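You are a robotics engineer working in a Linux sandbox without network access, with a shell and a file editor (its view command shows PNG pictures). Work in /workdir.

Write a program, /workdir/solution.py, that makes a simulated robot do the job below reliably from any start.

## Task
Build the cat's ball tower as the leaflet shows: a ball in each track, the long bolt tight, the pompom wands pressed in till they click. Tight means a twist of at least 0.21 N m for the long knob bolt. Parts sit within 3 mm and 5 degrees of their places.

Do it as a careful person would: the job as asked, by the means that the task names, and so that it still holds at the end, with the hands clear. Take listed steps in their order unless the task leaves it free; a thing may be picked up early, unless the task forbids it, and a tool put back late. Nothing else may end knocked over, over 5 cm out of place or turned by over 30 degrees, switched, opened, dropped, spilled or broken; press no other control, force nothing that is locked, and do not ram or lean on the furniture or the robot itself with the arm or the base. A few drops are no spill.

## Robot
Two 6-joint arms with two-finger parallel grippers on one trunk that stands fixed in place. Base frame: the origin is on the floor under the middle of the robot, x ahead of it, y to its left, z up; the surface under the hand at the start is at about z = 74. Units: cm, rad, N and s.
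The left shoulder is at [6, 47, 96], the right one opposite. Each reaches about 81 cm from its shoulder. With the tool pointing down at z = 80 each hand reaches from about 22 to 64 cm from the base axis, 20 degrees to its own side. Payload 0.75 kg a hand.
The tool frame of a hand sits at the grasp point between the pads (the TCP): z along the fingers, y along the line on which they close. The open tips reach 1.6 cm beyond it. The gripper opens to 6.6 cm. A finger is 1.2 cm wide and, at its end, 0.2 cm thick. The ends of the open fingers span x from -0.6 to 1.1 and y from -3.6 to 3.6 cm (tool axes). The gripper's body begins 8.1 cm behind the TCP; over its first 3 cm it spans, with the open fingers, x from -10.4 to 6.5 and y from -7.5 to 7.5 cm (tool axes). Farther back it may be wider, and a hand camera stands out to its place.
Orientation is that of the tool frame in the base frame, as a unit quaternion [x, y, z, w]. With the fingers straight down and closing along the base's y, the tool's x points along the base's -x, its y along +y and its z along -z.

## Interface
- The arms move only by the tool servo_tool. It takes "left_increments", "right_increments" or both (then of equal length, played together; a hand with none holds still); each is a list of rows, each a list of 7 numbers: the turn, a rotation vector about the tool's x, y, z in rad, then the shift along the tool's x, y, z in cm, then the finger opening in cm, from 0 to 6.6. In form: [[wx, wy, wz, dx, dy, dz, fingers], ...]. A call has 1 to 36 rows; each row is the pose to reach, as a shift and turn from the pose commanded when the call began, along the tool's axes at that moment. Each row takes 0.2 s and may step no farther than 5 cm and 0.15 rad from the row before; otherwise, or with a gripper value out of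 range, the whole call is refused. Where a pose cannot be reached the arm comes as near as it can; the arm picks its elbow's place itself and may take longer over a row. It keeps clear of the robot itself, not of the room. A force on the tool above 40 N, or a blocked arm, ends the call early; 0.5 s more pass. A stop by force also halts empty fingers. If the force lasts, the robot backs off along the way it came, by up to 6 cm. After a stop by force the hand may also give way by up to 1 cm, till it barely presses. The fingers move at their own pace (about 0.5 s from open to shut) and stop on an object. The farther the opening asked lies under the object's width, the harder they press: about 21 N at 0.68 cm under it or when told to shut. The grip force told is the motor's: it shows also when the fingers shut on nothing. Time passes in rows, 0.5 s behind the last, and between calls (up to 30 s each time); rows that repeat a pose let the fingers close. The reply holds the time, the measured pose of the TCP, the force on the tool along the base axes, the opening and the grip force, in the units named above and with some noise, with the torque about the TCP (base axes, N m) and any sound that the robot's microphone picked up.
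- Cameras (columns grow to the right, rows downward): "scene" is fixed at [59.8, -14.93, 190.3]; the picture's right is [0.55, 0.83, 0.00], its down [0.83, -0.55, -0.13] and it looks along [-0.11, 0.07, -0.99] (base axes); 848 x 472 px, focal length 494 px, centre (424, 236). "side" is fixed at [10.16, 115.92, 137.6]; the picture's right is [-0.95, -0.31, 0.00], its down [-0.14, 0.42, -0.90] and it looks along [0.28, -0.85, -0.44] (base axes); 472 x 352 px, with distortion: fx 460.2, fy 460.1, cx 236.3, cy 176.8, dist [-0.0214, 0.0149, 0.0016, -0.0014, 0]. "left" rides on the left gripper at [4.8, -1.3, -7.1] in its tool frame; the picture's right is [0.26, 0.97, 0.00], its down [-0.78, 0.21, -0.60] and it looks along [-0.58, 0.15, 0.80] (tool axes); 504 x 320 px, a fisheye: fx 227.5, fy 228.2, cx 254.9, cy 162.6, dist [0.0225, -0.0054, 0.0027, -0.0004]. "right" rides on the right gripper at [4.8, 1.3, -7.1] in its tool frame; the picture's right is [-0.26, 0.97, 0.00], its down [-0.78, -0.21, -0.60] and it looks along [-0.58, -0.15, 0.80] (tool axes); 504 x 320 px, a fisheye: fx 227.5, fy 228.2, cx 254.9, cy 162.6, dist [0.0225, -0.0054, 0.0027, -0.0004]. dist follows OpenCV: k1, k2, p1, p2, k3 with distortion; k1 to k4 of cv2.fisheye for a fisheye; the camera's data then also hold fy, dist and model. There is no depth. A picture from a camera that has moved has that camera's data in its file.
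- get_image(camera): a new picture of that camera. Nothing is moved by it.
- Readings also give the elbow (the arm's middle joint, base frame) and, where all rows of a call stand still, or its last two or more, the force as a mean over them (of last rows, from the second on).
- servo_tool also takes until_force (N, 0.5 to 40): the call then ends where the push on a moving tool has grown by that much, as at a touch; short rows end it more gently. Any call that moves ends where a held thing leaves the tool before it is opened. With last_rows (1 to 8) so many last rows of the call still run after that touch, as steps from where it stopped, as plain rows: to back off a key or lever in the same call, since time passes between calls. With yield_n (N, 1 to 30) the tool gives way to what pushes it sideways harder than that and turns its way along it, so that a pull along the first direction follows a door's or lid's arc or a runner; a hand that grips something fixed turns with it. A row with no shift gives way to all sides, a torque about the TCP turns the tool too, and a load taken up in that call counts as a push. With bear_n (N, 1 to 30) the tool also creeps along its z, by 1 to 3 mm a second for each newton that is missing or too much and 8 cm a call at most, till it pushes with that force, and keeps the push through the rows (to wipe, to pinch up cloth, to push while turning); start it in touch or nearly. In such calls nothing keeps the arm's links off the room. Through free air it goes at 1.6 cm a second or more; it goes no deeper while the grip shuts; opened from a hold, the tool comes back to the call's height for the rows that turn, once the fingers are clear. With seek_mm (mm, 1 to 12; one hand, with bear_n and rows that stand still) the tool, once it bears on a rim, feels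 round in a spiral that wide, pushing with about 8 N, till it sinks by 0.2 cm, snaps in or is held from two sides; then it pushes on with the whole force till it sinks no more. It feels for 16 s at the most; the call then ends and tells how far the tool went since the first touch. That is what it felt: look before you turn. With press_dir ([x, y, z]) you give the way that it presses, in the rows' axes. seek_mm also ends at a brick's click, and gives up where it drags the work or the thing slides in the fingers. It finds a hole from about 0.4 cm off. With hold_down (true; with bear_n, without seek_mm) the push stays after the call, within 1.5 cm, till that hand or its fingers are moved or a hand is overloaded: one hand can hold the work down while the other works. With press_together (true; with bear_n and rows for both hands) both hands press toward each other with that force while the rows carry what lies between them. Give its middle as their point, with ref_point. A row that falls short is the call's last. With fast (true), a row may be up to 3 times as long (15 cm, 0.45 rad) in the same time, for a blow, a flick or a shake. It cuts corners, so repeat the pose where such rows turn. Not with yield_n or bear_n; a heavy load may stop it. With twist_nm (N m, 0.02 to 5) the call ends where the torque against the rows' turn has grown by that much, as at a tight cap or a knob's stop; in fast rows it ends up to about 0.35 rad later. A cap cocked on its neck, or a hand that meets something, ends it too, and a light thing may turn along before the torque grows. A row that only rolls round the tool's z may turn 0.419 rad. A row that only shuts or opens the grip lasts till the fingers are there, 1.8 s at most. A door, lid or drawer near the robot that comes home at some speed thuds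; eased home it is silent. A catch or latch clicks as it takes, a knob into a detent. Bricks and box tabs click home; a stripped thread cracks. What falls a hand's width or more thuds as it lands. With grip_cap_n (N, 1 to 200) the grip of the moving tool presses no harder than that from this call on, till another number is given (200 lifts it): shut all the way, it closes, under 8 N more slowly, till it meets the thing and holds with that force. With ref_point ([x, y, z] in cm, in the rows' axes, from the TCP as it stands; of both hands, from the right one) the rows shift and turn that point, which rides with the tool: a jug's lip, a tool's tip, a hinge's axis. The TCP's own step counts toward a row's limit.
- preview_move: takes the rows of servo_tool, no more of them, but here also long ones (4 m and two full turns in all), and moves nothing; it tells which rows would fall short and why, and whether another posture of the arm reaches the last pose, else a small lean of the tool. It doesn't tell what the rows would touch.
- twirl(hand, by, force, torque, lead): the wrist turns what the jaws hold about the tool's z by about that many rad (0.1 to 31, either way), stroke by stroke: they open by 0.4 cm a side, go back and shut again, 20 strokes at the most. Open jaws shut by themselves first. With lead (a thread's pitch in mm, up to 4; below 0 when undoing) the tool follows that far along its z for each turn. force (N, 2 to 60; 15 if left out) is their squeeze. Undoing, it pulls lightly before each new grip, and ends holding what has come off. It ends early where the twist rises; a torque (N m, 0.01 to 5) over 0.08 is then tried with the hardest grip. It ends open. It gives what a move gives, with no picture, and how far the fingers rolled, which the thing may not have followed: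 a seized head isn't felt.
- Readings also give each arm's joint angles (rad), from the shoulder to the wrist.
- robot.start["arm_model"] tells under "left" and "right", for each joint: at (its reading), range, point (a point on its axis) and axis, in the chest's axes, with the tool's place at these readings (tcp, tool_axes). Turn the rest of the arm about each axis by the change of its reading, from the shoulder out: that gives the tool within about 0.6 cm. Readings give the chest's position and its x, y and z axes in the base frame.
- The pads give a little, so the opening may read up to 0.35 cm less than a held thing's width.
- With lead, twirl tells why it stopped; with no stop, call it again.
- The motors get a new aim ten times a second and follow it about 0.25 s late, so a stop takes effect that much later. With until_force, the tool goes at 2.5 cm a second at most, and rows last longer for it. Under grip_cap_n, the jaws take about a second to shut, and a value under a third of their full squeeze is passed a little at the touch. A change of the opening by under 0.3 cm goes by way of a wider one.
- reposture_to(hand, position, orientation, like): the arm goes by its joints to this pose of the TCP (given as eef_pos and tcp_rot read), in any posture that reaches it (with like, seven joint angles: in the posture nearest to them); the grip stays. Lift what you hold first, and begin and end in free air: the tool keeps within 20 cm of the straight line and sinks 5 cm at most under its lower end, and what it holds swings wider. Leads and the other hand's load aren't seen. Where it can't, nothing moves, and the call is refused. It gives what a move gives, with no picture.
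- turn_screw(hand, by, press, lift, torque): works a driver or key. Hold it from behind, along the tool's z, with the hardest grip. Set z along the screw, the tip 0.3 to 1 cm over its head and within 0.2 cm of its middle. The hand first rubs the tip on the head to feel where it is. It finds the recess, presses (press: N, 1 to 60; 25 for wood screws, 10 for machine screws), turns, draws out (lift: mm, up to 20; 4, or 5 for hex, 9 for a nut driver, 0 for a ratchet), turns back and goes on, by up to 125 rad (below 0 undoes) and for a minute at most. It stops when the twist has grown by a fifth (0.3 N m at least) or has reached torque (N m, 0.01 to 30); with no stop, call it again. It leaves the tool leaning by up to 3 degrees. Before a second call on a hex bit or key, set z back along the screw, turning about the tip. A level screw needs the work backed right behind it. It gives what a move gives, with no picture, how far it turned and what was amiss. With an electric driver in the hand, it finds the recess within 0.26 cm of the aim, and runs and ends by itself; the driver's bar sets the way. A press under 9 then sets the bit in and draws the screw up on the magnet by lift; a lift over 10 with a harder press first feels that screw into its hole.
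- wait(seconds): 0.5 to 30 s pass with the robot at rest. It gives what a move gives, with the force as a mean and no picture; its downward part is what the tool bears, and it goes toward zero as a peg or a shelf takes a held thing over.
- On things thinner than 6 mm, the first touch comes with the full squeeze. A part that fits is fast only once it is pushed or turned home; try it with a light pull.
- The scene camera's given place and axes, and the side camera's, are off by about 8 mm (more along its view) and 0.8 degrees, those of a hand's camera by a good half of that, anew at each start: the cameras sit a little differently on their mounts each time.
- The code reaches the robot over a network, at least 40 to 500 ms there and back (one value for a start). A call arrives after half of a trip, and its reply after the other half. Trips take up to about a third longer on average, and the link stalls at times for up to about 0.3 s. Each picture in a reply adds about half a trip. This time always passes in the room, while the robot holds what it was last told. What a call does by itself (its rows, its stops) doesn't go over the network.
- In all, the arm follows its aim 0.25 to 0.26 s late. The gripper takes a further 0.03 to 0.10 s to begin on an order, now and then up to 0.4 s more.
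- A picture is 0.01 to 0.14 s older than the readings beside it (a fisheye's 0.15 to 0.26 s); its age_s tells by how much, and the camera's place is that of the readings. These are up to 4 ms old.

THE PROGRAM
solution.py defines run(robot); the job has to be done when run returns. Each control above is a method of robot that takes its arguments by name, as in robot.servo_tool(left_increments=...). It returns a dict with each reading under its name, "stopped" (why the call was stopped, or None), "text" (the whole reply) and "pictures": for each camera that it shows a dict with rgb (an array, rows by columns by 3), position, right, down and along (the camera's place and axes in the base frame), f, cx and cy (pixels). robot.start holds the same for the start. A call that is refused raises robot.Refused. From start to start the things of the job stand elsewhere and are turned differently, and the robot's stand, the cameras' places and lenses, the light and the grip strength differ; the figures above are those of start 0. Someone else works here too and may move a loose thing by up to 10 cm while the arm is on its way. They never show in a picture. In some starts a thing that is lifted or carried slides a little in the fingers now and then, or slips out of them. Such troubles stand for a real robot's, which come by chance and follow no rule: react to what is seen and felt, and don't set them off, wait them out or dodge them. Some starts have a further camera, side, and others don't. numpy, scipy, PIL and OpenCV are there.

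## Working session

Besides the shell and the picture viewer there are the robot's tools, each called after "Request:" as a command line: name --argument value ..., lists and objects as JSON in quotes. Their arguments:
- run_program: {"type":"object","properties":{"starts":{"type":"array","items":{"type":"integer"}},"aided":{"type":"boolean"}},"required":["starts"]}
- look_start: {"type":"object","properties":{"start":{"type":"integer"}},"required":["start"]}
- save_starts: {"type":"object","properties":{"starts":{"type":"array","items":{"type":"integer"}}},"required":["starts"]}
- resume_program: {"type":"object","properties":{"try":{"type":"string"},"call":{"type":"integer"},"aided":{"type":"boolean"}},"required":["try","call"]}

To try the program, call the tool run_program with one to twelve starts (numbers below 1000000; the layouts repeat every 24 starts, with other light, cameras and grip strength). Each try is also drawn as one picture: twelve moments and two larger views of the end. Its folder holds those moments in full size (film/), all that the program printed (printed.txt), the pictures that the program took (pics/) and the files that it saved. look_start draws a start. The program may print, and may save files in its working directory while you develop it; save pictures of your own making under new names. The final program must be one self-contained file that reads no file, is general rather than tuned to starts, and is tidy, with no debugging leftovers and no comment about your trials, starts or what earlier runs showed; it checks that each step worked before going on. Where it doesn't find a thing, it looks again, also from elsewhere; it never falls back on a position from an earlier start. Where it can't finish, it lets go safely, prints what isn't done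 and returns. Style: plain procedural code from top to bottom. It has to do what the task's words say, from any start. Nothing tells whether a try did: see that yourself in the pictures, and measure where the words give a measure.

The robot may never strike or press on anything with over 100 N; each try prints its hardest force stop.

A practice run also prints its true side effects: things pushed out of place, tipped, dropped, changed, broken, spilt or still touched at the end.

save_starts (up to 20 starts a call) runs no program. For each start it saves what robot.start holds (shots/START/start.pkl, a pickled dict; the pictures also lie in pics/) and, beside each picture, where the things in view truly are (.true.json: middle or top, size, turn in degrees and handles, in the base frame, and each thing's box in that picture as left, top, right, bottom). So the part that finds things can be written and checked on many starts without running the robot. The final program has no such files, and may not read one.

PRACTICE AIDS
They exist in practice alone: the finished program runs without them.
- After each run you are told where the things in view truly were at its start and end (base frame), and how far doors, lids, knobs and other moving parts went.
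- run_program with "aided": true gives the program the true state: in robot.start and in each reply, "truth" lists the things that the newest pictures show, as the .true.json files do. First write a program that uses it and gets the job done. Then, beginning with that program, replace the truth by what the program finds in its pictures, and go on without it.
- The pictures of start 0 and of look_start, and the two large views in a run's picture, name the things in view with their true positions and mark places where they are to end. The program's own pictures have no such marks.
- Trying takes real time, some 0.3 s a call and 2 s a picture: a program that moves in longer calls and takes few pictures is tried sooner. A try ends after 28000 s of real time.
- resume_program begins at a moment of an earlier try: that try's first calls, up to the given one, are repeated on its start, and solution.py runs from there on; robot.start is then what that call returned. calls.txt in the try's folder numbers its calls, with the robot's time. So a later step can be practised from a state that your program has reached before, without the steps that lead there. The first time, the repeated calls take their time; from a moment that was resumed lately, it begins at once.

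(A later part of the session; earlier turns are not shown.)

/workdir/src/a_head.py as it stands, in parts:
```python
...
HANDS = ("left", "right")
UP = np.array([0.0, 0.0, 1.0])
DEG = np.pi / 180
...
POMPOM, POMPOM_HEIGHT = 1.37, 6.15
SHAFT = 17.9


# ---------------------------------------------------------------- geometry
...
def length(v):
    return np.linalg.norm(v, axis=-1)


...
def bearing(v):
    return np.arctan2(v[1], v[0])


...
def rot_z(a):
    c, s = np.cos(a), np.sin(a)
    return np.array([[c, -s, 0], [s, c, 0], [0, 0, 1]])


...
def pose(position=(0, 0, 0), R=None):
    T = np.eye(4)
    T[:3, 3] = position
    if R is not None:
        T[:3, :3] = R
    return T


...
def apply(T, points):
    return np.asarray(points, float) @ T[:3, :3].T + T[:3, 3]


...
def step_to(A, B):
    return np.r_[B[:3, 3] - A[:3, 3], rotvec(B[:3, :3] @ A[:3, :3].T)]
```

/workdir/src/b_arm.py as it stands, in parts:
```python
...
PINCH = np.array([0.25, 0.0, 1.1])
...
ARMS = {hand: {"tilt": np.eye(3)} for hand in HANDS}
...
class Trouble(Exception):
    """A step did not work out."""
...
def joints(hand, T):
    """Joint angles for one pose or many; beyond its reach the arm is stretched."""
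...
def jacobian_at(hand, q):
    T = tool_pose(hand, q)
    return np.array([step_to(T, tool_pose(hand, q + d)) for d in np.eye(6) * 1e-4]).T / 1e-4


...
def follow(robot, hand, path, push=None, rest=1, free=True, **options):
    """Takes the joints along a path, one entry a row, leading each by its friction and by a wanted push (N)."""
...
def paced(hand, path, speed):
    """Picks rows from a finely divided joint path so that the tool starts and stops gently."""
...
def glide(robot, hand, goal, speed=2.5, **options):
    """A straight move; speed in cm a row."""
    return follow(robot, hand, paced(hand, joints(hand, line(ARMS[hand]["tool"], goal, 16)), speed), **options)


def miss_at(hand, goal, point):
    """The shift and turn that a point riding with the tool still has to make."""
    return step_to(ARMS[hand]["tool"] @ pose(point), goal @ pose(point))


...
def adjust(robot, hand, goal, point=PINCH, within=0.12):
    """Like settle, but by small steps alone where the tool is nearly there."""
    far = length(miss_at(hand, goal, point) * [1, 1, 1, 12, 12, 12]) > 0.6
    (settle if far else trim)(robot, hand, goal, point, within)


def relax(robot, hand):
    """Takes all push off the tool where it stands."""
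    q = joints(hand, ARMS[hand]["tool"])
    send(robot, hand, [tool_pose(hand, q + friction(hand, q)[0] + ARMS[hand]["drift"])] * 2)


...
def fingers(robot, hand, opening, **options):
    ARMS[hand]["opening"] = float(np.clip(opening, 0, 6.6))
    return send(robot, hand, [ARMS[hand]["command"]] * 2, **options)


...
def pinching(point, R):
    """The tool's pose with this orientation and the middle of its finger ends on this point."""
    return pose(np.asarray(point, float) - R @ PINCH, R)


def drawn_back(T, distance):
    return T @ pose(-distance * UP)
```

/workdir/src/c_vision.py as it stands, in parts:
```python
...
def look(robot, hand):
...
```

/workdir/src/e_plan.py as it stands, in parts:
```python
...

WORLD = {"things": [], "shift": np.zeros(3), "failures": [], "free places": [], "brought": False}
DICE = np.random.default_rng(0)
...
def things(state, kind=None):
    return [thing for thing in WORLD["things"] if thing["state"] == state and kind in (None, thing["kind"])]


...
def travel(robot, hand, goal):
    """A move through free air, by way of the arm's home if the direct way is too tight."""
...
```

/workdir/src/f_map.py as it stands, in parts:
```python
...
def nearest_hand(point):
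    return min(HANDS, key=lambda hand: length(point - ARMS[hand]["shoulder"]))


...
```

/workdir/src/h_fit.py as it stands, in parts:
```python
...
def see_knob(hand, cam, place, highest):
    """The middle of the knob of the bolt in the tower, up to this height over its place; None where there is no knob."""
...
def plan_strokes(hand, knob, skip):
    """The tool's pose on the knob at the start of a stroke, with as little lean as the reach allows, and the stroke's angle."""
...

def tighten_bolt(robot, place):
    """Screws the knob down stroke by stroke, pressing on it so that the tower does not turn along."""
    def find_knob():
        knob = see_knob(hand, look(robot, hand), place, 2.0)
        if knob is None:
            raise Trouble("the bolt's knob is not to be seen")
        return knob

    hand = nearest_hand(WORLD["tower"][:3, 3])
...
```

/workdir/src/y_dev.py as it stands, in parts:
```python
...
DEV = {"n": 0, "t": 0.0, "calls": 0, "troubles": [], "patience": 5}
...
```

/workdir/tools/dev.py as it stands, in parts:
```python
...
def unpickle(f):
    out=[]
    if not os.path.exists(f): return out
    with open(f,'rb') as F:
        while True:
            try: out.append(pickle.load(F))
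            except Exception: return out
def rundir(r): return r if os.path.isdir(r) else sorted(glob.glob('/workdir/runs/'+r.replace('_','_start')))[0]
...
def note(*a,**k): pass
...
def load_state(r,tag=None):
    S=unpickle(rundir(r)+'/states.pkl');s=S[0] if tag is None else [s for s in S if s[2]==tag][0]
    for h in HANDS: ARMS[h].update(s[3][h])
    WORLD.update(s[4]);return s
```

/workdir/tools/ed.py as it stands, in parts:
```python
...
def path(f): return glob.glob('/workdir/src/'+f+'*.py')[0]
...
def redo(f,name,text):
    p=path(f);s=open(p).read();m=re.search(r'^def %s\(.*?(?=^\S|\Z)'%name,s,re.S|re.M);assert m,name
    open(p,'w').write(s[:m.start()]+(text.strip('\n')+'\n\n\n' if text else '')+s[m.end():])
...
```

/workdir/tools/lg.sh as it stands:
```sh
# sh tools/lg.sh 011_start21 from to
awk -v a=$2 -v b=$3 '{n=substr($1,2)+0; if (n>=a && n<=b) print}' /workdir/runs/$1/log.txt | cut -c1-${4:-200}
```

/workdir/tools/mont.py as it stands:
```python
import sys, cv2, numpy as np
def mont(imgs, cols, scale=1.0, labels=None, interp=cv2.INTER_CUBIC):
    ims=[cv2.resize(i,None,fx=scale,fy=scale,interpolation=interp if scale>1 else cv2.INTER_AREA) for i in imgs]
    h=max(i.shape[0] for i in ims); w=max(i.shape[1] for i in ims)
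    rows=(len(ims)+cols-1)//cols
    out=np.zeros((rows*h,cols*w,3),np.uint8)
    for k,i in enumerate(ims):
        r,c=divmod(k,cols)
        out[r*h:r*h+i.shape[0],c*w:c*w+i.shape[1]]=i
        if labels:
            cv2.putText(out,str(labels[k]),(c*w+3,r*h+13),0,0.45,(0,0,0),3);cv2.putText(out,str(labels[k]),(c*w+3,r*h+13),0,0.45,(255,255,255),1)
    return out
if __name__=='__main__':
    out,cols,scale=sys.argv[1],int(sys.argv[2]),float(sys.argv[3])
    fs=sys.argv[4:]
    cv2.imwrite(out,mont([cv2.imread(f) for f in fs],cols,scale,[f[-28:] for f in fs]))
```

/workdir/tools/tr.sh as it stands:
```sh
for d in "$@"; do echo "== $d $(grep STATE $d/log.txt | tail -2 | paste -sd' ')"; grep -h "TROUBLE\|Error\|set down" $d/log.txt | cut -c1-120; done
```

```bash
cd /workdir; cat > tools/t.py <<'E'
from dev import *
for c,name,k,cmd,r in unpickle(rundir('014_44')+'/moves.pkl'):
    if 795<=c<=918 :
        h='right'
        print(c,len(k.get(h+'_increments',[])),'tw' if 'twist_nm' in k else '  ','q',np.array(r[h+'_joint angles'])[[4,5,6]],'F',r[h+'_contact_force'],'T',r[h+'_wrist_torque'],'gap',r[h+'_finger_gap'],r[h+'_grasp_force'],r['stopped'] and r['stopped'][:20])
        if c==857: print({a:b for a,b in r.items() if 'left' not in a and a!='truth'})
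E
python3 tools/t.py | head -70; cat tools/show.py; python3 - <<'E'
import sys; sys.path.insert(0,'/workdir/tools')
from dev import *
for c,name,k,cmd,r in unpickle(rundir('014_44')+'/moves.pkl'):
    if r.get('truth') and c in (668,700,750,800,807,813,826,857,870,915,917):
        print(c,[(t['name'][:12],t['centre'],t['yaw']) for t in r['truth'] if any(n in t['name'] for n in('bolt','roof','base'))])
E
```

```text
796 1    q [ 0.35  1.27 -0.75] F [5.5, 3.9, 3.1] T [0.0, -0.11, -0.05] gap 4.77 0.0 None
797 1    q [ 0.36  1.28 -0.75] F [-10.5, -8.3, -3.8] T [0.07, -0.19, -0.07] gap 4.77 0.0 None
798 1    q [ 0.36  1.3  -0.75] F [-14.8, -12.5, -2.7] T [0.15, -0.2, -0.05] gap 4.77 0.0 None
799 1    q [ 0.36  1.3  -0.74] F [-8.4, -7.0, -0.2] T [-0.19, 0.12, 0.06] gap 4.77 0.0 None
800 2    q [ 0.36  1.31 -0.74] F [5.1, 2.8, 6.0] T [-0.22, 0.16, 0.16] gap 3.06 22.1 None
801 16 tw q [-0.33  1.24  0.75] F [-11.0, -14.3, 1.5] T [0.27, -0.09, 0.16] gap 3.06 21.9 None
802 2    q [-0.33  1.26  0.75] F [-13.3, -17.7, -11.7] T [0.21, -0.25, 0.13] gap 3.06 22.0 None
803 2    q [-0.33  1.26  0.75] F [6.2, 8.2, 1.7] T [-0.13, 0.23, -0.06] gap 4.85 0.1 None
804 13    q [ 0.35  1.26 -0.75] F [-16.0, -12.1, -3.6] T [0.11, -0.18, -0.11] gap 4.85 0.1 None
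806 2    q [ 0.36  1.27 -0.76] F [-1.3, -1.5, 1.9] T [-0.23, -0.06, 0.0] gap 3.03 21.7 None
807 16 tw q [-0.35  1.24  0.74] F [-9.8, -13.8, 0.9] T [0.17, -0.06, 0.33] gap 3.0 21.1 None
808 2    q [-0.35  1.25  0.74] F [-10.5, -15.8, -10.1] T [0.28, -0.26, 0.06] gap 3.0 21.8 None
809 2    q [-0.35  1.24  0.74] F [-4.2, -5.5, -4.1] T [0.22, -0.06, 0.13] gap 4.8 0.0 None
810 13    q [ 0.35  1.26 -0.75] F [-15.1, -11.0, -3.3] T [0.12, -0.13, -0.06] gap 4.8 0.1 None
812 2    q [ 0.36  1.26 -0.75] F [-14.8, -10.7, 0.0] T [0.14, -0.28, -0.13] gap 3.06 21.9 None
813 16 tw q [-0.35  1.26  0.75] F [-12.8, -15.6, 1.7] T [0.32, 0.02, 0.17] gap 3.03 22.2 None
814 2    q [-0.35  1.26  0.75] F [2.3, 2.9, -0.2] T [0.28, -0.19, 0.02] gap 3.03 21.7 None
815 2    q [-0.35  1.26  0.75] F [2.7, 3.0, -1.0] T [0.1, -0.05, 0.02] gap 4.84 0.2 None
816 13    q [ 0.35  1.25 -0.76] F [-17.0, -12.8, -3.4] T [0.08, -0.23, -0.16] gap 4.84 0.1 None
818 2    q [ 0.36  1.25 -0.76] F [0.4, 0.5, 3.2] T [-0.18, 0.16, 0.08] gap 3.08 22.3 None
819 16 tw q [-0.35  1.26  0.75] F [-0.3, -0.7, 5.6] T [0.12, 0.24, 0.06] gap 3.07 22.0 None
820 2    q [-0.35  1.27  0.75] F [7.2, 10.0, 2.0] T [0.09, -0.03, -0.01] gap 3.06 22.2 None
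821 2    q [-0.34  1.26  0.75] F [11.7, 14.2, 2.3] T [-0.19, 0.09, -0.13] gap 4.76 0.0 None
822 13    q [ 0.36  1.23 -0.77] F [-14.5, -11.6, -3.1] T [0.04, -0.2, -0.06] gap 4.76 0.1 None
824 1    q [ 0.36  1.25 -0.77] F [-16.2, -12.4, -3.8] T [0.12, -0.16, -0.08] gap 4.76 0.1 None
825 2    q [ 0.37  1.25 -0.77] F [-5.8, -4.6, 3.1] T [0.11, -0.05, 0.08] gap 3.06 21.5 None
826 16 tw q [-0.36  1.25  0.75] F [-0.5, -0.4, 5.2] T [0.06, 0.18, 0.26] gap 3.08 22.0 None
827 2    q [-0.36  1.26  0.76] F [-11.3, -17.5, -12.1] T [0.32, -0.22, 0.07] gap 3.08 21.7 None
828 2    q [-0.36  1.26  0.75] F [6.7, 8.5, 2.5] T [-0.05, 0.15, -0.04] gap 4.78 0.0 None
829 13    q [ 0.35  1.26 -0.75] F [-16.3, -12.8, -3.3] T [0.09, -0.25, -0.09] gap 4.78 0.0 None
831 1    q [ 0.35  1.28 -0.75] F [-2.9, -1.6, 0.2] T [0.0, -0.16, -0.1] gap 4.78 0.2 None
832 2    q [ 0.36  1.28 -0.76] F [3.0, 2.3, 3.7] T [-0.16, 0.09, 0.0] gap 3.04 22.2 None
833 16 tw q [-0.34  1.26  0.73] F [-10.3, -13.2, 0.9] T [0.22, -0.08, 0.36] gap 3.08 22.0 None
834 2    q [-0.33  1.26  0.73] F [11.5, 14.5, 6.0] T [-0.3, 0.26, -0.15] gap 3.08 22.0 None
835 2    q [-0.34  1.26  0.73] F [-5.5, -8.0, -3.5] T [0.24, -0.09, 0.08] gap 4.78 0.1 None
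836 13    q [ 0.36  1.26 -0.76] F [-16.9, -12.3, -4.1] T [0.12, -0.23, -0.08] gap 4.78 0.0 None
838 2    q [ 0.36  1.26 -0.77] F [-17.5, -11.6, 0.5] T [0.22, -0.38, -0.02] gap 3.02 22.2 None
839 16 tw q [-0.34  1.23  0.73] F [-11.0, -13.9, -0.2] T [0.19, -0.08, 0.3] gap 3.07 22.0 None
840 2    q [-0.34  1.23  0.73] F [2.8, 1.6, -1.8] T [0.04, 0.01, 0.03] gap 3.07 22.1 None
841 2    q [-0.34  1.23  0.73] F [9.9, 13.1, 2.5] T [-0.25, 0.12, -0.09] gap 4.77 0.0 None
842 13    q [ 0.36  1.24 -0.77] F [-16.3, -11.7, -3.7] T [0.1, -0.21, -0.09] gap 4.77 0.1 None
844 2    q [ 0.36  1.24 -0.77] F [-12.9, -10.2, 0.4] T [0.12, -0.1, -0.1] gap 3.02 21.6 None
845 16 tw q [-0.36  1.22  0.76] F [3.8, 2.9, 6.7] T [-0.07, 0.22, 0.2] gap 3.07 22.2 None
846 2    q [-0.36  1.23  0.76] F [10.5, 14.4, 6.5] T [-0.27, 0.24, -0.03] gap 3.07 21.5 None
847 2    q [-0.36  1.23  0.76] F [5.2, 7.5, 0.1] T [-0.24, 0.08, -0.06] gap 4.77 0.1 None
848 13    q [ 0.35  1.26 -0.75] F [-16.5, -12.3, -3.2] T [0.08, -0.2, -0.12] gap 4.77 0.1 None
850 2    q [ 0.36  1.26 -0.76] F [-0.5, 0.0, 3.4] T [-0.34, 0.02, -0.01] gap 3.0 21.9 None
851 16 tw q [-0.35  1.22  0.74] F [-11.2, -14.3, 1.3] T [0.11, -0.06, 0.3] gap 3.06 22.5 None
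852 2    q [-0.35  1.2   0.75] F [14.7, 17.0, 4.9] T [-0.29, 0.14, -0.14] gap 3.06 22.1 None
853 2    q [-0.35  1.22  0.75] F [-7.6, -9.9, -3.4] T [0.16, -0.16, 0.05] gap 4.76 0.1 None
854 13    q [ 0.36  1.23 -0.77] F [-14.3, -10.6, -2.3] T [0.09, -0.18, -0.11] gap 4.76 0.1 None
856 2    q [ 0.36  1.23 -0.77] F [-15.8, -12.6, 0.5] T [0.24, -0.23, -0.1] gap 3.0 22.0 None
857 16 tw q [ 0.33  1.16 -0.7 ] F [-14.7, -11.4, -3.7] T [0.05, -0.12, -0.13] gap 3.04 22.1 stopped in row 3 (ri
{'stopped': 'stopped in row 3 (right hand): the torque grew by the amount asked; the commanded pose is now the measured one', 'time_s': 1506.2, 'right_eef_pos': [52.24, -1.57, 95.51], 'right_tcp_rot': [-0.593, 0.76, 0.158, 0.214], 'right_contact_force': [-14.7, -11.4, -3.7], 'right_wrist_torque': [0.05, -0.12, -0.13], 'right_finger_gap': 3.04, 'right_grasp_force': 22.1, 'right_joint angles': [0.684, 0.833, 0.0, 0.71, 0.328, 1.164, -0.705], 'right_elbow': [26.31, -30.41, 111.79], "right joints allow a turn about the tool's z of": [3.665, -2.269], 'chest position': [-0.0, 0.01, 95.99], 'chest axes': [[1.0, 0.0, -0.0001], [0.0, 1.0, 0.0], [0.0001, 0.0, 1.0]], 'stopped in row 3 (right hand)': 'the torque grew by the amount asked; the commanded pose is now the measured one'}
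858 2    q [ 0.33  1.19 -0.71] F [-17.7, -13.4, -9.1] T [0.24, -0.05, -0.12] gap 3.02 22.4 None
859 2    q [ 0.33  1.18 -0.71] F [8.7, 7.1, 1.2] T [-0.24, 0.14, 0.05] gap 4.82 0.1 None
860 4    q [ 0.35  1.26 -0.76] F [-16.3, -11.5, -2.8] T [0.02, -0.19, -0.15] gap 4.82 0.0 None
862 1    q [ 0.35  1.28 -0.76] F [-16.8, -12.0, -4.4] T [0.08, -0.21, -0.06] gap 4.82 0.0 None
863 2    q [ 0.35  1.28 -0.76] F [-10.7, -8.7, -0.4] T [0.04, -0.1, -0.08] gap 3.0 21.6 None
864 16 tw q [-0.35  1.23  0.73] F [-10.4, -13.1, -0.1] T [0.17, -0.05, 0.36] gap 3.06 21.5 None
865 2    q [-0.35  1.23  0.73] F [-0.2, -1.1, -3.6] T [0.29, -0.23, 0.05] gap 3.06 21.8 None
866 2    q [-0.35  1.23  0.72] F [10.7, 13.8, 2.8] T [-0.17, 0.11, -0.11] gap 4.75 0.0 None
867 13    q [ 0.36  1.27 -0.76] F [-16.2, -13.1, -3.1] T [0.09, -0.23, -0.1] gap 4.75 0.1 None
869 2    q [ 0.36  1.27 -0.76] F [-16.6, -12.8, 0.7] T [0.16, -0.23, -0.12] gap 3.0 22.1 None
870 16 tw q [-0.34  1.23  0.72] F [-8.5, -13.7, -0.3] T [0.03, -0.15, 0.33] gap 3.04 21.8 None
871 2    q [-0.34  1.19  0.72] F [12.0, 15.3, 6.2] T [-0.18, 0.08, -0.12] gap 3.03 21.9 None
872 2    q [-0.34  1.2   0.72] F [-2.2, -2.3, -2.1] T [0.03, 0.09, 0.0] gap 4.84 0.1 None
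873 13    q [ 0.36  1.25 -0.77] F [-15.6, -11.5, -3.2] T [0.11, -0.09, -0.07] gap 4.84 0.0 None
875 1    q [ 0.36  1.26 -0.76] F [2.7, 1.7, 2.0] T [0.15, -0.11, -0.05] gap 4.84 0.1 None
876 1    q [ 0.36  1.26 -0.76] F [-7.7, -5.7, -2.8] T [0.19, -0.14, -0.11] gap 4.84 0.0 None
"""python3 tools/show.py cols scale run:n,n,n [run:n ...]  -> v/a.png with the fits drawn (scale<0: no overlay); crop with run:n@x,y,w,h"""
from dev import *
cols,sc=int(sys.argv[1]),float(sys.argv[2]);ims=[]
def set_built(b):
    WORLD['things']=[];WORLD['tower']=np.eye(4)
    for k,p in b: add_to_tower(k,p)
for a in sys.argv[3:]:
    r,ns=a.split(':');ns,*crop=ns.split('@');L=looks(r);F=unpickle(rundir(r)+'/fits.pkl')
    for n in eval('['+ns+']'):
        cam=recam(L[n]);items=[]
        for m,kind,T,q,prior,built in F:
            if m==n and T is not None and sc>0:
                if kind=='tower': set_built(built);items.append((T,tower_outline))
                else: items.append((T,part_model(kind)))
        s=abs(sc);im=draw(cam,items,s,mask=False)
        if crop: x,y,w,h=[int(v*s) for v in eval(crop[0])];im=np.ascontiguousarray(im[y:y+h,x:x+w])
        if not crop and L[n]['hand'] not in HANDS and any(L[k]['hand'] in HANDS for k in eval('['+ns+']')): im=cv2.resize(im,(int(504*s),int(320*s)),interpolation=cv2.INTER_AREA)
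        cv2.putText(im,f'{r}:{n}',(3,im.shape[0]-6),0,.45,(255,255,255),1);ims.append(im)
cv2.imwrite('/workdir/v/a.png',mont(ims,cols))
700 [('ball tower b', [52.5, -1.0, 75.4], -90.0), ('tower roof', [52.5, -1.0, 91.6], 30.0), ('long knob bo', [52.5, -1.0, 85.5], 133.0), ('tower roof b', [50.5, -30.8, 77.9], -90.0)]
800 [('ball tower b', [52.5, -1.1, 75.4], -90.0), ('tower roof', [52.5, -1.0, 91.6], 30.0), ('long knob bo', [52.5, -1.1, 85.3], -136.0), ('tower roof b', [50.5, -30.8, 77.9], -90.0)]
807 [('ball tower b', [52.5, -1.1, 75.4], -90.0), ('tower roof', [52.5, -1.0, 91.6], 28.0), ('long knob bo', [52.5, -1.1, 85.2], 88.0), ('tower roof b', [50.5, -30.8, 77.9], -90.0)]
813 [('ball tower b', [52.5, -1.1, 75.4], -90.0), ('tower roof', [52.5, -1.0, 91.6], 28.0), ('long knob bo', [52.5, -1.1, 85.2], 51.0), ('tower roof b', [50.5, -30.8, 77.9], -90.0)]
826 [('ball tower b', [52.5, -1.1, 75.4], -90.0), ('tower roof', [52.5, -1.0, 91.6], 27.0), ('long knob bo', [52.5, -1.0, 85.2], 42.0), ('tower roof b', [50.5, -30.8, 77.9], -90.0)]
857 [('ball tower b', [52.5, -1.1, 75.4], -91.0), ('tower roof', [52.5, -1.1, 91.6], 26.0), ('long knob bo', [52.5, -1.1, 85.2], 37.0), ('tower roof b', [50.5, -30.8, 77.9], -90.0)]
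870 [('ball tower b', [52.5, -1.1, 75.4], -91.0), ('tower roof', [52.5, -1.1, 91.6], 26.0), ('long knob bo', [52.5, -1.1, 85.2], 34.0), ('tower roof b', [50.5, -30.8, 77.9], -90.0)]
915 [('ball tower b', [52.5, -1.2, 75.4], -91.0), ('tower roof', [52.5, -1.2, 91.6], 25.0), ('long knob bo', [52.5, -1.2, 85.2], 29.0), ('tower roof b', [50.5, -30.8, 77.9], -90.0)]
917 [('ball tower b', [52.5, -1.2, 75.4], -91.0), ('tower roof', [52.5, -1.2, 91.6], 25.0), ('long knob bo', [52.5, -1.2, 85.2], 29.0), ('tower roof b', [50.5, -30.8, 77.9], -90.0)]Exception ignored on flushing sys.stdout:
BrokenPipeError: [Errno 32] Broken pipe
```

```bash
cd /workdir; cat > tools/t.py <<'E'
from dev import *
h='right';load_state('014_44','tighten')
M=unpickle(rundir('014_44')+'/moves.pkl')
X=[]
for i,(c,name,k,cmd,r) in enumerate(M):
    if 670<=c<=918 and h+'_increments' in k:
        R=Rotation.from_quat(r[h+'_tcp_rot']).as_matrix()
        t6=np.array(r[h+'_wrist_torque'])@R[:,2]
        q=np.array(r[h+'_joint angles'])[[0,1,3,4,5,6]]
        qc=joints(h,M[i+1][3][h])
        J=jacobian_at(h,q);tau=J[:3].T@r[h+'_contact_force']/100+J[3:].T@r[h+'_wrist_torque']
        X.append(np.r_[qc-q,tau])
        if 'twist_nm' in k:
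            print(c,'t6 %.3f'%t6,'lag',(qc-q)*1000,'tau',tau,[(t['yaw']) for t in r.get('truth') or [] if any(n in t['name'] for n in('bolt','roof','base'))],r['stopped'] and 'STOP')
E
python3 tools/t.py; grep -n "def load_state" -A12 tools/dev.py
```

```text
673 t6 0.064 lag [ -1.84  -1.74  44.96   3.31 -24.86   8.73] tau [-1.15 -1.51  1.26 -0.12  2.54  0.06] [-90.0, 30.0, 55.0, -90.0] None
679 t6 0.072 lag [ -2.76   1.46  38.83   1.3  -24.56   8.25] tau [ 1.21 -7.85 -6.01 -0.38 -2.82  0.07] [-90.0, 30.0, -14.0, -90.0] None
686 t6 -0.033 lag [ -0.26   0.41  40.39  -1.68 -26.96  12.95] tau [-0.83 -0.69  1.84 -0.08  2.7  -0.03] [-90.0, 30.0, -87.0, -90.0] None
694 t6 -0.002 lag [ -0.58  -3.71  47.11   4.26 -25.07   9.1 ] tau [-1.52 -0.71  1.72 -0.36  2.75  0.  ] [-90.0, 30.0, -157.0, -90.0] None
700 t6 0.094 lag [ -1.23   0.47  40.88   2.77 -20.96   5.96] tau [-1.33 -0.89  1.02 -0.09  1.81  0.09] [-90.0, 30.0, 133.0, -90.0] None
706 t6 -0.072 lag [-3.17 17.    8.42  4.66  1.5   9.58] tau [-0.34 -1.42  1.01 -0.05  2.03 -0.07] [-90.0, 30.0, 61.0, -90.0] None
712 t6 0.020 lag [ -3.33  -3.85  48.29   4.96 -31.41  10.99] tau [-1.8  -1.08  1.83 -0.35  3.11  0.02] [-90.0, 30.0, -8.0, -90.0] None
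719 t6 0.015 lag [ 2.42 17.76  8.78  1.13 -2.   11.71] tau [-1.7  -1.12  1.74 -0.24  2.83  0.02] [-90.0, 30.0, -80.0, -90.0] None
726 t6 -0.039 lag [ -1.61   5.42  31.56  -0.33 -20.57  11.01] tau [-0.69 -1.94  0.17 -0.22  1.43 -0.04] [-90.0, 30.0, -151.0, -90.0] None
732 t6 -0.012 lag [-1.6  15.21  9.94  2.8  -3.74  5.88] tau [-1.2  -1.02  1.84 -0.14  2.81 -0.01] [-90.0, 30.0, 139.0, -90.0] None
740 t6 0.070 lag [  1.71   1.03  40.41  -0.59 -28.54  11.34] tau [-1.67 -1.6   1.84 -0.24  3.26  0.07] [-90.0, 30.0, 68.0, -90.0] None
746 t6 0.012 lag [ -1.15   2.22  35.43   0.83 -19.78   7.94] tau [ 0.65 -5.99 -4.38 -0.35 -1.85  0.01] [-90.0, 30.0, -3.0, -90.0] None
752 t6 0.038 lag [  0.78   9.97  23.5    1.13 -12.26   7.33] tau [-1.39 -1.07  1.66 -0.21  2.72  0.04] [-90.0, 30.0, -73.0, -90.0] None
758 t6 0.010 lag [ -0.47  -3.73  50.42   3.05 -35.1   10.17] tau [-1.55 -1.56  1.4  -0.2   2.77  0.01] [-90.0, 30.0, -144.0, -90.0] None
765 t6 -0.016 lag [ -0.13   8.28  27.97   1.05 -14.35   9.75] tau [-0.68 -0.8   1.62 -0.09  2.4  -0.01] [-90.0, 30.0, 146.0, -90.0] None
771 t6 -0.001 lag [ 0.77 11.3  21.51 -0.58 -9.69 11.61] tau [-1.57 -1.28  1.7  -0.26  2.82 -0.  ] [-90.0, 30.0, 76.0, -90.0] None
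777 t6 0.029 lag [ -1.04   8.93  22.05   2.84 -11.15   7.69] tau [-1.68 -1.61  1.35 -0.32  2.67  0.03] [-90.0, 30.0, 5.0, -90.0] None
783 t6 0.031 lag [ -1.32   1.8   36.4    5.14 -23.15   8.88] tau [-1.86 -2.04  1.27 -0.36  2.76  0.03] [-90.0, 30.0, -65.0, -90.0] None
791 t6 0.004 lag [  2.07   3.85  34.33   2.97 -22.85   4.57] tau [-2.06 -1.81  1.48 -0.42  2.96  0.  ] [-90.0, 30.0, -136.0, -90.0] None
801 t6 -0.016 lag [ -1.34  10.02  24.83   2.57 -14.07   7.07] tau [-1.35 -1.21  1.78 -0.19  2.89 -0.01] [-90.0, 29.0, 153.0, -90.0] None
807 t6 -0.204 lag [  0.05  10.13  22.53   3.27 -13.5   19.16] tau [-1.48 -0.71  1.95 -0.27  2.78 -0.21] [-90.0, 28.0, 88.0, -90.0] None
813 t6 0.015 lag [ -1.59   5.08  27.89   1.44 -21.01   9.34] tau [-1.09 -1.23  2.05  0.01  3.31  0.01] [-90.0, 28.0, 51.0, -90.0] None
819 t6 0.029 lag [ -3.24  -3.45  42.25  -1.29 -31.84   9.45] tau [-0.12 -3.56 -1.94 -0.14 -0.23  0.02] [-90.0, 28.0, 46.0, -90.0] None
826 t6 -0.177 lag [  0.55   0.82  35.21   0.91 -26.59  24.1 ] tau [ 0.31 -3.31 -1.8  -0.13 -0.3  -0.18] [-90.0, 27.0, 42.0, -90.0] None
833 t6 -0.213 lag [ -1.99   1.38  35.69   1.21 -20.87  22.25] tau [-0.96 -0.7   1.87 -0.13  2.69 -0.21] [-90.0, 27.0, 41.0, -90.0] None
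839 t6 -0.173 lag [ -1.11   7.39  20.56   2.01 -14.67  27.95] tau [-1.03  0.05  2.56 -0.05  2.99 -0.17] [-91.0, 27.0, 39.0, -90.0] None
845 t6 -0.185 lag [-3.1  11.6  12.77  6.26 -7.64 14.23] tau [-0.22 -4.17 -3.06 -0.48 -1.22 -0.19] [-91.0, 26.0, 38.0, -90.0] None
851 t6 -0.210 lag [-1.85 15.55  4.84  4.36 -3.8  23.05] tau [-1.11 -0.85  2.17 -0.19  3.02 -0.21] [-91.0, 26.0, 37.0, -90.0] None
857 t6 0.059 lag [ -2.23  -8.67  18.39  14.28 -13.79  -7.74] tau [ 1.26  2.37  4.33 -0.15  3.52  0.06] [-91.0, 26.0, 37.0, -90.0] STOP
864 t6 -0.231 lag [-2.82 14.3  14.72 10.81 -1.29 29.81] tau [-0.87 -0.02  2.38 -0.03  2.8  -0.23] [-91.0, 26.0, 35.0, -90.0] None
870 t6 -0.286 lag [ 1.66 10.32 21.42  3.68 -7.13 39.41] tau [-2.06  0.17  2.41 -0.51  2.77 -0.28] [-91.0, 26.0, 34.0, -90.0] None
879 t6 -0.298 lag [ -0.22   2.8   37.22   9.36 -14.69  37.76] tau [ 0.25 -7.2  -5.5  -0.82 -2.38 -0.3 ] [-91.0, 25.0, 33.0, -90.0] None
885 t6 0.084 lag [ -4.05 -10.14  21.04  20.79 -18.29 -10.85] tau [ 1.05  3.24  4.55 -0.11  3.11  0.09] [-91.0, 25.0, 33.0, -90.0] STOP
891 t6 -0.297 lag [ -2.54  -2.8   49.66  14.15 -30.69  36.3 ] tau [-1.53  0.13  2.67 -0.14  3.09 -0.3 ] [-91.0, 25.0, 32.0, -90.0] None
897 t6 -0.222 lag [ -2.53  12.99  21.31  10.69 -13.22  37.79] tau [-1.15 -1.18  2.02 -0.23  3.05 -0.22] [-91.0, 25.0, 31.0, -90.0] None
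903 t6 -0.151 lag [ -1.86   0.74  43.77  10.6  -24.23  31.02] tau [-1.6  -0.81  2.09 -0.36  2.99 -0.15] [-91.0, 25.0, 29.0, -90.0] None
909 t6 0.089 lag [ -3.34  -7.69  18.05  16.6  -16.88  -8.23] tau [ 0.03  3.65  4.72 -0.33  2.91  0.09] [-91.0, 25.0, 29.0, -90.0] STOP
915 t6 0.073 lag [ -4.06  -6.2   15.22  18.45 -13.41  -8.94] tau [ 0.93  3.93  4.81 -0.23  2.93  0.08] [-91.0, 25.0, 29.0, -90.0] STOP
42:def load_state(r,tag=None):
43-    S=unpickle(rundir(r)+'/states.pkl');s=S[0] if tag is None else [s for s in S if s[2]==tag][0]
44-    for h in HANDS: ARMS[h].update(s[3][h])
45-    WORLD.update(s[4]);return s
```

```bash
cd /workdir; cat > /tmp/e.py <<'E'
import sys; sys.path.insert(0,'tools'); from ed import *
redo('h','tighten_bolt','''
def grip_knob(robot, hand, place, R):
    """Shuts the fingers on the bolt's knob, with the tool turned so. Gives the knob's middle."""
    arm = ARMS[hand]
    for _ in range(3):
        knob = see_knob(hand, look(robot, hand), place, 2.5)
        if knob is None:
            raise Trouble("the bolt's knob is not to be seen")
        tool = pinching(knob + 0.2 * UP, R)
        near = length(miss_at(hand, tool, PINCH)[:3]) < 0.6
        adjust(robot, hand, tool, within=0.17)
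        if near:
            break
    fingers(robot, hand, 0)
    if not 2.6 < arm["gap"] < 3.5:
        raise Trouble("the fingers missed the bolt's knob")
    return knob


def turn_knob(robot, hand, knob, gripped, angle, **options):
    """Turns on up to this angle from where the knob was gripped, pressing so that the tower does not turn along.

    Gives the twist as the wrist's last joint reads it, friction included; None if a rise of the twist ended the turn.
    """
    arm = ARMS[hand]
    turns = np.linspace(step_to(gripped, arm["tool"])[5], -angle, 24)
    path = paced(hand, joints(hand, np.array([pose(knob, rot_z(turn)) @ pose(-knob) @ gripped for turn in turns])), 3.5)
    reply = follow(robot, hand, path, np.tile(-4 * UP, (len(path), 1)), free=False, **options)
    return None if reply["stopped"] else arm["torque"] @ arm["tool"][:3, 2] / arm["tool"][2, 2]


def tighten_bolt(robot, place):
    """Screws the knob down in long strokes while it runs free, then in small steps that each measure the twist."""
    hand = nearest_hand(WORLD["tower"][:3, 3])
    arm, idle = ARMS[hand], WORLD["idle twists"]
    start, angle = plan_strokes(hand, apply(WORLD["tower"] @ place, 0.6 * UP), things("built", "bolt"))
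    arm.update(opening=4.8, tower=WORLD["tower"])
    travel(robot, hand, drawn_back(start, 4))
    resisting, twists, twist, done = False, [], 0.0, False
    for stroke in range(int(7 * 2 * np.pi / angle)):
        knob = grip_knob(robot, hand, place, start[:3, :3])
        gripped, turned = arm["tool"], 0.0
        while turned < angle - 2 * DEG and not done:
            if resisting:
                turned += 5 * DEG
                twists.append(turn_knob(robot, hand, knob, gripped, turned) - np.median(idle or 0))
                twist = np.convolve(twists, np.ones(3) / 3).max()
                done = twist > TIGHT + 0.09 or len(twists) > 22
                if len(twists) > 3 and np.mean(twists) < 0.08:
                    resisting, twists, done = False, [], False
            else:
                reading = turn_knob(robot, hand, knob, gripped, angle, twist_nm=0.13)
                turned = -step_to(gripped, arm["tool"])[5] if reading is None else angle
                idle += [] if reading is None else [reading]
                resisting = reading is None or reading > np.median(idle) + 0.1
            note("stroke", stroke, turned / DEG, "h", knob[2] - (arm["tower"] @ place)[2, 3], "tower", arm["tower"][:2, 3], bearing(arm["tower"][:3, 0]) / DEG, "idle", np.array(idle[-1:]), resisting, np.array(twists[-1:]), twist, [t["yaw"] for t in DEV.get("truth") or [] if t["name"] in ("long knob bolt", "tower roof", "ball tower base")])  # dev
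        relax(robot, hand)
        fingers(robot, hand, 4.8)
        if done:
            break
        glide(robot, hand, pinching(knob + 0.2 * UP, start[:3, :3]), 4.4)
    glide(robot, hand, drawn_back(arm["tool"], 5), 1.8)
    if not done or twist < TIGHT:
        raise Trouble("the bolt does not get tight")
''')
sub('e','"brought": False}','"brought": False, "idle twists": []}')
sub('a','SHAFT = 17.9\n','SHAFT = 17.9\nTIGHT = 0.21\n')
E
python3 /tmp/e.py; sh tools/tr.sh runs/012_* | cut -c1-150; cat > tools/t.py <<'E'
from dev import *
import glob
for d in sorted(glob.glob('/workdir/runs/012_*')):
    M=unpickle(d+'/moves.pkl')
    print(d[-11:],[np.percentile([m[4][h+'_grasp_force'] for m in M],99).round(1) for h in HANDS])
E
python3 tools/t.py
```

```text
== runs/012_start24 [746 1000s] STATE 15 [822 1156s] STATE end
[421 600s] TROUBLE the arm was stopped on its way
[740 983s] TROUBLE the roof does not sit in its place
[759 1020s] set down bolt -45.61
[763 1041s] TROUBLE the bolt does not come to sit well in a hand
[774 1060s] TROUBLE the arm was stopped on its way
[784 1080s] TROUBLE the arm was stopped on its way
[793 1099s] TROUBLE the arm was stopped on its way
[802 1117s] TROUBLE the arm was stopped on its way
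[811 1136s] TROUBLE the arm was stopped on its way
[822 1156s] TROUBLE the arm was stopped on its way
== runs/012_start25 [754 1074s] STATE 15 [832 1245s] STATE end
[355 443s] TROUBLE the tower is not where it was
[377 480s] TROUBLE the tower is not where it was
[380 487s] set down wide 0.26
[769 1104s] set down bolt -45.79
[774 1127s] TROUBLE the bolt does not come to sit well in a hand
[786 1148s] TROUBLE the arm was stopped on its way
[799 1171s] TROUBLE the arm was stopped on its way
[812 1194s] TROUBLE the arm was stopped on its way
[822 1214s] TROUBLE the arm was stopped on its way
[828 1230s] TROUBLE the bolt is not where it was seen
[832 1245s] TROUBLE the bolt is not where it was seen
== runs/012_start26 [685 1118s] STATE 15 [777 1325s] STATE end
[466 741s] TROUBLE the arm was stopped on its way
[488 790s] TROUBLE the arm was stopped on its way
[493 804s] set down post 0.78
[508 838s] TROUBLE the arm was stopped on its way
[698 1146s] TROUBLE the fingers do not get to the bolt
[713 1181s] TROUBLE the fingers do not get to the bolt
[733 1217s] set down bolt -44.82
[738 1240s] TROUBLE the bolt does not come to sit well in a hand
[750 1265s] TROUBLE the fingers do not get to the bolt
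[763 1295s] TROUBLE the fingers do not get to the bolt
[777 1325s] TROUBLE the fingers do not get to the bolt
== runs/012_start27 [576 1029s] STATE 13 [629 1143s] STATE end
[117 212s] TROUBLE the ball is not where it was seen
[248 440s] TROUBLE the post has gone from under the hand
[528 940s] TROUBLE the post is not where it was seen
[580 1040s] TROUBLE the right hand cannot get at the ball
[586 1054s] TROUBLE the right hand cannot get at the ball
[592 1069s] TROUBLE the right hand cannot get at the ball
[598 1083s] TROUBLE the ball is not where it was seen
[602 1094s] TROUBLE the right hand cannot get at the ball
[629 1143s] TROUBLE the ball is not where it was seen
== runs/012_start28 [374 588s] STATE 6 [415 684s] STATE end
[252 346s] TROUBLE the wide does not sit in its place
[278 403s] TROUBLE the post has gone from under the hand
[282 415s] TROUBLE the arm was stopped on its way
[288 429s] set down post 0.9
[311 473s] TROUBLE the right hand does not see the post held out to it
[322 501s] TROUBLE the post has gone from under the hand
[327 512s] set down post 0.61
[396 632s] TROUBLE the post has gone from under the hand
[401 646s] TROUBLE the arm was stopped on its way
[406 655s] TROUBLE the arm was stopped on its way
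[415 684s] TROUBLE the right hand does not see the post held out to it
== runs/012_start31 [508 818s] STATE 15 [594 984s] STATE end
[521 843s] TROUBLE the arm was stopped on its way
[537 869s] set down bolt -45.91
[541 893s] TROUBLE the bolt does not come to sit well in a hand
[553 913s] TROUBLE the arm was stopped on its way
[566 936s] TROUBLE the fingers do not get to the bolt
[567 936s] TROUBLE the arm was stopped on its way
[581 962s] TROUBLE the arm was stopped on its way
[594 984s] TROUBLE the arm was stopped on its way
== runs/012_start34 [705 1072s] STATE 15 [790 1267s] STATE end
[591 874s] TROUBLE the arm was stopped on its way
[593 877s] TROUBLE the arm was stopped on its way
[599 894s] set down post 1.7
[678 1031s] TROUBLE the arm was stopped on its way
[721 1100s] set down bolt -44.17
[725 1122s] TROUBLE the bolt does not come to sit well in a hand
[737 1147s] TROUBLE the fingers do not get to the bolt
[750 1176s] TROUBLE the fingers do not get to the bolt
[763 1206s] TROUBLE the fingers do not get to the bolt
[775 1234s] TROUBLE the arm was stopped on its way
[790 1267s] TROUBLE the arm was stopped on its way
== runs/012_start37 [682 1038s] STATE 15 [753 1182s] STATE end
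[355 550s] TROUBLE a part slipped out of the fingers
[365 571s] TROUBLE the narrow has gone from under the hand
[462 720s] TROUBLE the fingers do not get to the post
[469 738s] TROUBLE the post is not where it was seen
[702 1070s] set down bolt -44.56
[706 1092s] TROUBLE the bolt does not come to sit well in a hand
[716 1112s] TROUBLE the arm was stopped on its way
[729 1136s] TROUBLE the arm was stopped on its way
[741 1159s] TROUBLE the arm was stopped on its way
[753 1182s] TROUBLE the arm was stopped on its way
== runs/012_start40 [869 1168s] STATE 15 [916 1292s] STATE end
[299 368s] TROUBLE the wide does not sit in its place
[426 494s] TROUBLE the wide does not sit in its place
[874 1186s] TROUBLE the bolt is not where it was seen
[878 1200s] TROUBLE the bolt is not where it was seen
[882 1213s] TROUBLE the bolt is not where it was seen
[886 1226s] TROUBLE the bolt is not where it was seen
[897 1249s] TROUBLE the fingers do not get to the bolt
[910 1275s] TROUBLE the fingers do not get to the bolt
[916 1292s] TROUBLE the bolt is not where it was seen
== runs/012_start43 [593 1042s] STATE 15 [677 1235s] STATE end
[408 698s] TROUBLE the post does not sit in its place
[432 756s] TROUBLE the arm was stopped on its way
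[438 776s] set down post 0.95
[606 1067s] TROUBLE the fingers do not get to the bolt
[622 1096s] set down bolt -44.61
[626 1120s] TROUBLE the bolt does not come to sit well in a hand
[637 1144s] TROUBLE the arm was stopped on its way
[649 1169s] TROUBLE the arm was stopped on its way
[658 1191s] TROUBLE the arm was stopped on its way
[668 1214s] TROUBLE the arm was stopped on its way
[677 1235s] TROUBLE the arm was stopped on its way
== runs/012_start44 [596 990s] STATE 15 [1201 2121s] STATE end
[752 1205s] TROUBLE the tower is not where it was
[757 1223s] TROUBLE the tower is not where it was
[759 1230s] set down bolt 1.24
[862 1448s] TROUBLE the bolt does not go through the discs
[963 1653s] TROUBLE the bolt does not go through the discs
[1077 1874s] TROUBLE the bolt does not go through the discs
[1097 1912s] TROUBLE the fingers do not get to the knob
[1201 2121s] TROUBLE the bolt does not go through the discs
== runs/012_start47 [712 1176s] STATE 15 [773 1297s] STATE end
[283 432s] TROUBLE the arm was stopped on its way
[462 737s] TROUBLE the right hand does not see the post held out to it
[470 765s] TROUBLE the arm was stopped on its way
[474 777s] set down post 1.17
[501 827s] TROUBLE the post has gone from under the hand
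[726 1206s] TROUBLE the arm was stopped on its way
[738 1229s] TROUBLE the arm was stopped on its way
[747 1248s] TROUBLE the arm was stopped on its way
[761 1273s] TROUBLE the arm was stopped on its way
[773 1297s] TROUBLE the arm was stopped on its way
012_start24 [np.float64(33.7), np.float64(33.5)]
012_start25 [np.float64(32.6), np.float64(32.4)]
012_start26 [np.float64(30.5), np.float64(30.6)]
012_start27 [np.float64(33.5), np.float64(33.6)]
012_start28 [np.float64(33.4), np.float64(33.5)]
012_start31 [np.float64(23.6), np.float64(23.4)]
012_start34 [np.float64(33.3), np.float64(33.6)]
012_start37 [np.float64(33.4), np.float64(33.7)]
012_start40 [np.float64(30.3), np.float64(30.6)]
012_start43 [np.float64(21.5), np.float64(21.6)]
012_start44 [np.float64(22.3), np.float64(22.6)]
012_start47 [np.float64(33.4), np.float64(33.5)]
```

```bash
cd /workdir; sh tools/lg.sh 012_start28 255 328 150 | grep -v -E "trim|tilt" | head -120
```

```text
[256 357s] look 66 scene
[256 357s]   fit tower q 0.17 [ 38.4  -37.54  76.81] axis [ 0. -0.  1.] 
[256 357s] survey {'base': [], 'wide': [86], 'narrow': [88], 'roof': [89], 'ball': [91, 91], 'wand': [93, 93, 93], 'bolt': [], 'post': [93, 93]} 0
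[258 363s] look 67 right
[258 363s]   fit tower q 0.75 [ 45.6  -24.61  76.97] axis [-0.02 -0.    1.  ] [-0.77  2.17  0.17  0.17 -1.18  0.07]
[258 363s]   fit wide q 0.95 [-0.   -0.03  4.8 ] axis [0.03 0.02 1.  ] [-0.   -0.03 -0.2  -0.9   1.89  6.53]
[258 363s]   fit wide q 0.95 [-0.07 -0.05  4.86] axis [0.04 0.02 1.  ] [-0.07 -0.05 -1.04 -0.9   2.08  6.69]
[258 363s] seat wide [-0.07 -0.05 -0.14] 0.16 2.27 0.95
[258 363s] STATE 5
[260 367s] look 68 scene
[260 367s]   fit tower q 0.82 [ 46.34 -26.37  76.94] axis [-0.    0.01  1.  ] 
[260 367s] survey {'base': [], 'wide': [], 'narrow': [89], 'roof': [89], 'ball': [91, 91], 'wand': [93, 93, 93], 'bolt': [], 'post': [93, 93]} 0
[260 367s] pick post left [37.23 24.62 76.77] 6.03 lean 12.0 z 1.1 
[262 374s] look 69 left
[262 374s]   fit post q 0.92 [37.54 24.43 76.66] axis [0.01 0.04 1.  ] [ 0.06  0.06 -0.11 -2.42  0.59  0.02]
[262 374s]   fit post q 0.92 [37.54 24.43 76.66] axis [0.01 0.04 1.  ] [ 0.31 -0.19 -0.11 -2.42  0.59  0.02]
[264 376s] look 70 left
[264 376s]   fit post q 0.92 [37.69 24.59 76.61] axis [0.   0.04 1.  ] [ 0.15  0.16 -0.05 -0.14 -0.32  0.22]
[266 378s] look 71 left
[266 378s]   fit post q 0.93 [37.78 24.62 76.48] axis [0.   0.04 1.  ] [ 0.09  0.03 -0.14  0.44 -0.04 -0.01]
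[269 382s] gap post 1.44
[271 384s] look 72 left
[271 384s]   fit post q 0.78 [37.91 24.71 81.51] axis [0.   0.04 1.  ] [ 0.01 -0.08  0.07 -0.13  0.35 -0.01]
[271 384s]   grip [-0.    0.    1.04] [-0.22  0.01 -0.98]
[271 384s] placing inf
[271 384s] meeting 5.32 [34.86 11.31 86.29]
[273 391s] look 73 left
[273 391s]   fit post q 0.88 [34.73 11.24 86.25] axis [0.28 0.94 0.2 ] [ 0.05 -0.1  -0.07 -0.89  0.36 -0.39]
[273 391s]   grip [-0.03  0.11  1.14] [-0.23  0.01 -0.97]
[273 391s] route right 119 2.53
[273 391s] route right 119 2.24
[276 400s] look 74 right
[276 400s]   fit post q 0.36 [34.19 12.98 88.61] axis [0.21 0.95 0.23] [-0.54  1.74  2.36  1.31 -0.7   3.82]
[278 403s] look 75 right
[278 403s]   fit post q 0.33 [34.17 12.85 88.91] axis [0.27 0.93 0.25] [-0.02 -0.13  0.3   0.94 -0.22 -3.67]
[278 403s] TROUBLE the post has gone from under the hand
[280 406s] route left 119 2.42
[280 406s] route left 119 2.42
[281 413s] route right 119 6.43
[281 413s] route right 119 6.43
[282 415s]   !! servo_tool {'stopped': 'stopped in row 7 (right hand): the force on the tool passed its limit at 40 N (the readings are from after the
[282 415s] TROUBLE the arm was stopped on its way
[286 423s] route right 119 3.12
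[286 423s] route right 119 3.12
[288 429s] look 76 scene
[288 429s]   fit tower q 0.83 [ 46.49 -26.47  76.94] axis [-0.    0.01  1.  ] 
[288 429s] survey {'base': [], 'wide': [], 'narrow': [88], 'roof': [89], 'ball': [91, 91], 'wand': [93, 93, 93], 'bolt': [], 'post': [93]} 0
[288 429s] set down post 0.9
[294 445s] look 77 scene
[294 445s]   fit tower q 0.82 [ 46.49 -26.47  76.94] axis [-0.    0.01  1.  ] 
[294 445s] survey {'base': [], 'wide': [], 'narrow': [89], 'roof': [89], 'ball': [91, 91], 'wand': [93, 93, 93], 'bolt': [], 'post': [93, 91]} 0
[294 445s] pick post left [50.53  8.49 75.26] 5.94 lean 105.0 z -1.05 lying
[296 452s] look 78 left
[296 452s]   fit post q 0.86 [50.09  8.64 75.85] axis [ 0.77 -0.64 -0.01] [-0.43  0.41  0.59  0.32  0.38  0.07]
[296 452s]   fit post q 0.86 [50.09  8.64 75.85] axis [ 0.77 -0.64 -0.01] [-0.43  0.16  0.59  0.32  0.38  0.07]
[299 454s] look 79 left
[299 454s]   fit post q 0.83 [50.27  8.71 75.73] axis [ 0.77 -0.64 -0.  ] [ 0.18  0.06 -0.12 -0.22 -0.27  0.17]
[301 457s] look 80 left
[301 457s]   fit post q 0.84 [50.54  8.61 75.53] axis [ 0.77 -0.64 -0.01] [ 0.27 -0.1  -0.19  0.19  0.22  0.11]
[305 461s] gap post 1.44
[307 463s] look 81 left
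[307 463s]   fit post q 0.8 [50.49  8.71 80.75] axis [-0.78  0.63  0.02] [-0.04  0.04  0.06  0.47  0.54  0.63]
[307 463s]   grip [-0.06  0.    0.92] [ 0.96 -0.01 -0.28]
[307 463s] meeting 4.79 [36.51  1.83 84.77]
[309 468s] look 82 left
[309 468s]   fit post q 0.9 [36.23  1.49 84.86] axis [-0.81  0.57 -0.1 ] [ 0.05 -0.12 -0.06 -0.32 -0.24  1.12]
[309 468s]   grip [0.06 0.   1.03] [ 0.96 -0.01 -0.27]
[311 473s] look 83 right
[311 473s]   fit post q 0.28 [33.98  0.96 81.95] axis [-0.76  0.64 -0.1 ] [-2.25 -0.53 -2.92  0.33  0.04 -4.97]
[311 473s] TROUBLE the right hand does not see the post held out to it
[314 480s] route right 119 3.65
[314 480s] route right 119 3.65
[316 485s] look 84 scene
[316 485s]   fit tower q 0.82 [ 46.27 -26.39  76.94] axis [-0.    0.01  1.  ] 
[316 485s] survey {'base': [], 'wide': [], 'narrow': [89], 'roof': [89], 'ball': [91, 91], 'wand': [93, 93, 93], 'bolt': [], 'post': [93]} 0
[316 485s] meeting 4.73 [41.87  9.16 84.5 ]
[318 493s] look 85 left
[318 493s]   fit post q 0.92 [41.57  9.12 84.41] axis [-0.47  0.84 -0.27] [-0.01  0.04 -0.01  0.39  0.18 -0.13]
[318 493s]   grip [ 0.05 -0.01  0.99] [ 0.96 -0.   -0.27]
[320 498s] look 86 right
[320 498s]   fit post q 0.37 [38.43  9.04 83.36] axis [-0.48  0.81 -0.32] [-3.14 -0.08 -1.06 -2.73 -1.42  1.1 ]
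[322 501s] look 87 right
[322 501s]   fit post q 0.4 [38.3   9.87 83.33] axis [-0.44  0.84 -0.31] [-0.14  0.83 -0.03  0.78  0.32 -3.21]
[322 501s] TROUBLE the post has gone from under the hand
[324 504s] route left 119 0.48
[325 508s] route right 119 5.08
[325 508s] route right 119 5.08
[327 512s] look 88 scene
[327 512s]   fit tower q 0.82 [ 46.27 -26.39  76.94] axis [-0.    0.01  1.  ] 
[327 512s] survey {'base': [], 'wide': [], 'narrow': [88], 'roof': [89], 'ball': [91, 91], 'wand': [93, 93, 93], 'bolt': [], 'post': [93]} 0
[327 512s] set down post 0.61
```

```bash
cd /workdir; python3 tools/show.py 3 1 012_28:74,83,86,76,66,67; grep -n "tilt" runs/012_start28/log.txt | cut -c1-60 | awk 'NR%4==1' | head -12
```

```text
10:[6 16s]   tilt left [-0.62 -1.86  0.  ]
60:[44 76s]   tilt right [ 4.62  2.6  -0.01]
111:[81 127s]   tilt right [ 5.23  3.33 -0.03]
161:[116 175s]   tilt right [ 4.46  2.49 -0.01]
258:[180 282s]   tilt left [-0.42 -1.33 -0.  ]
274:[200 300s]    part wide foot [-0.02  0.01  4.06] axis [ 
292:[219 317s]    part wide foot [-0.18  0.08  5.4 ] axis [1
311:[235 330s]    part wide foot [0.09 0.21 4.44] axis [-0.0
478:[361 575s]   tilt right [ 4.93  3.19 -0.04]
```

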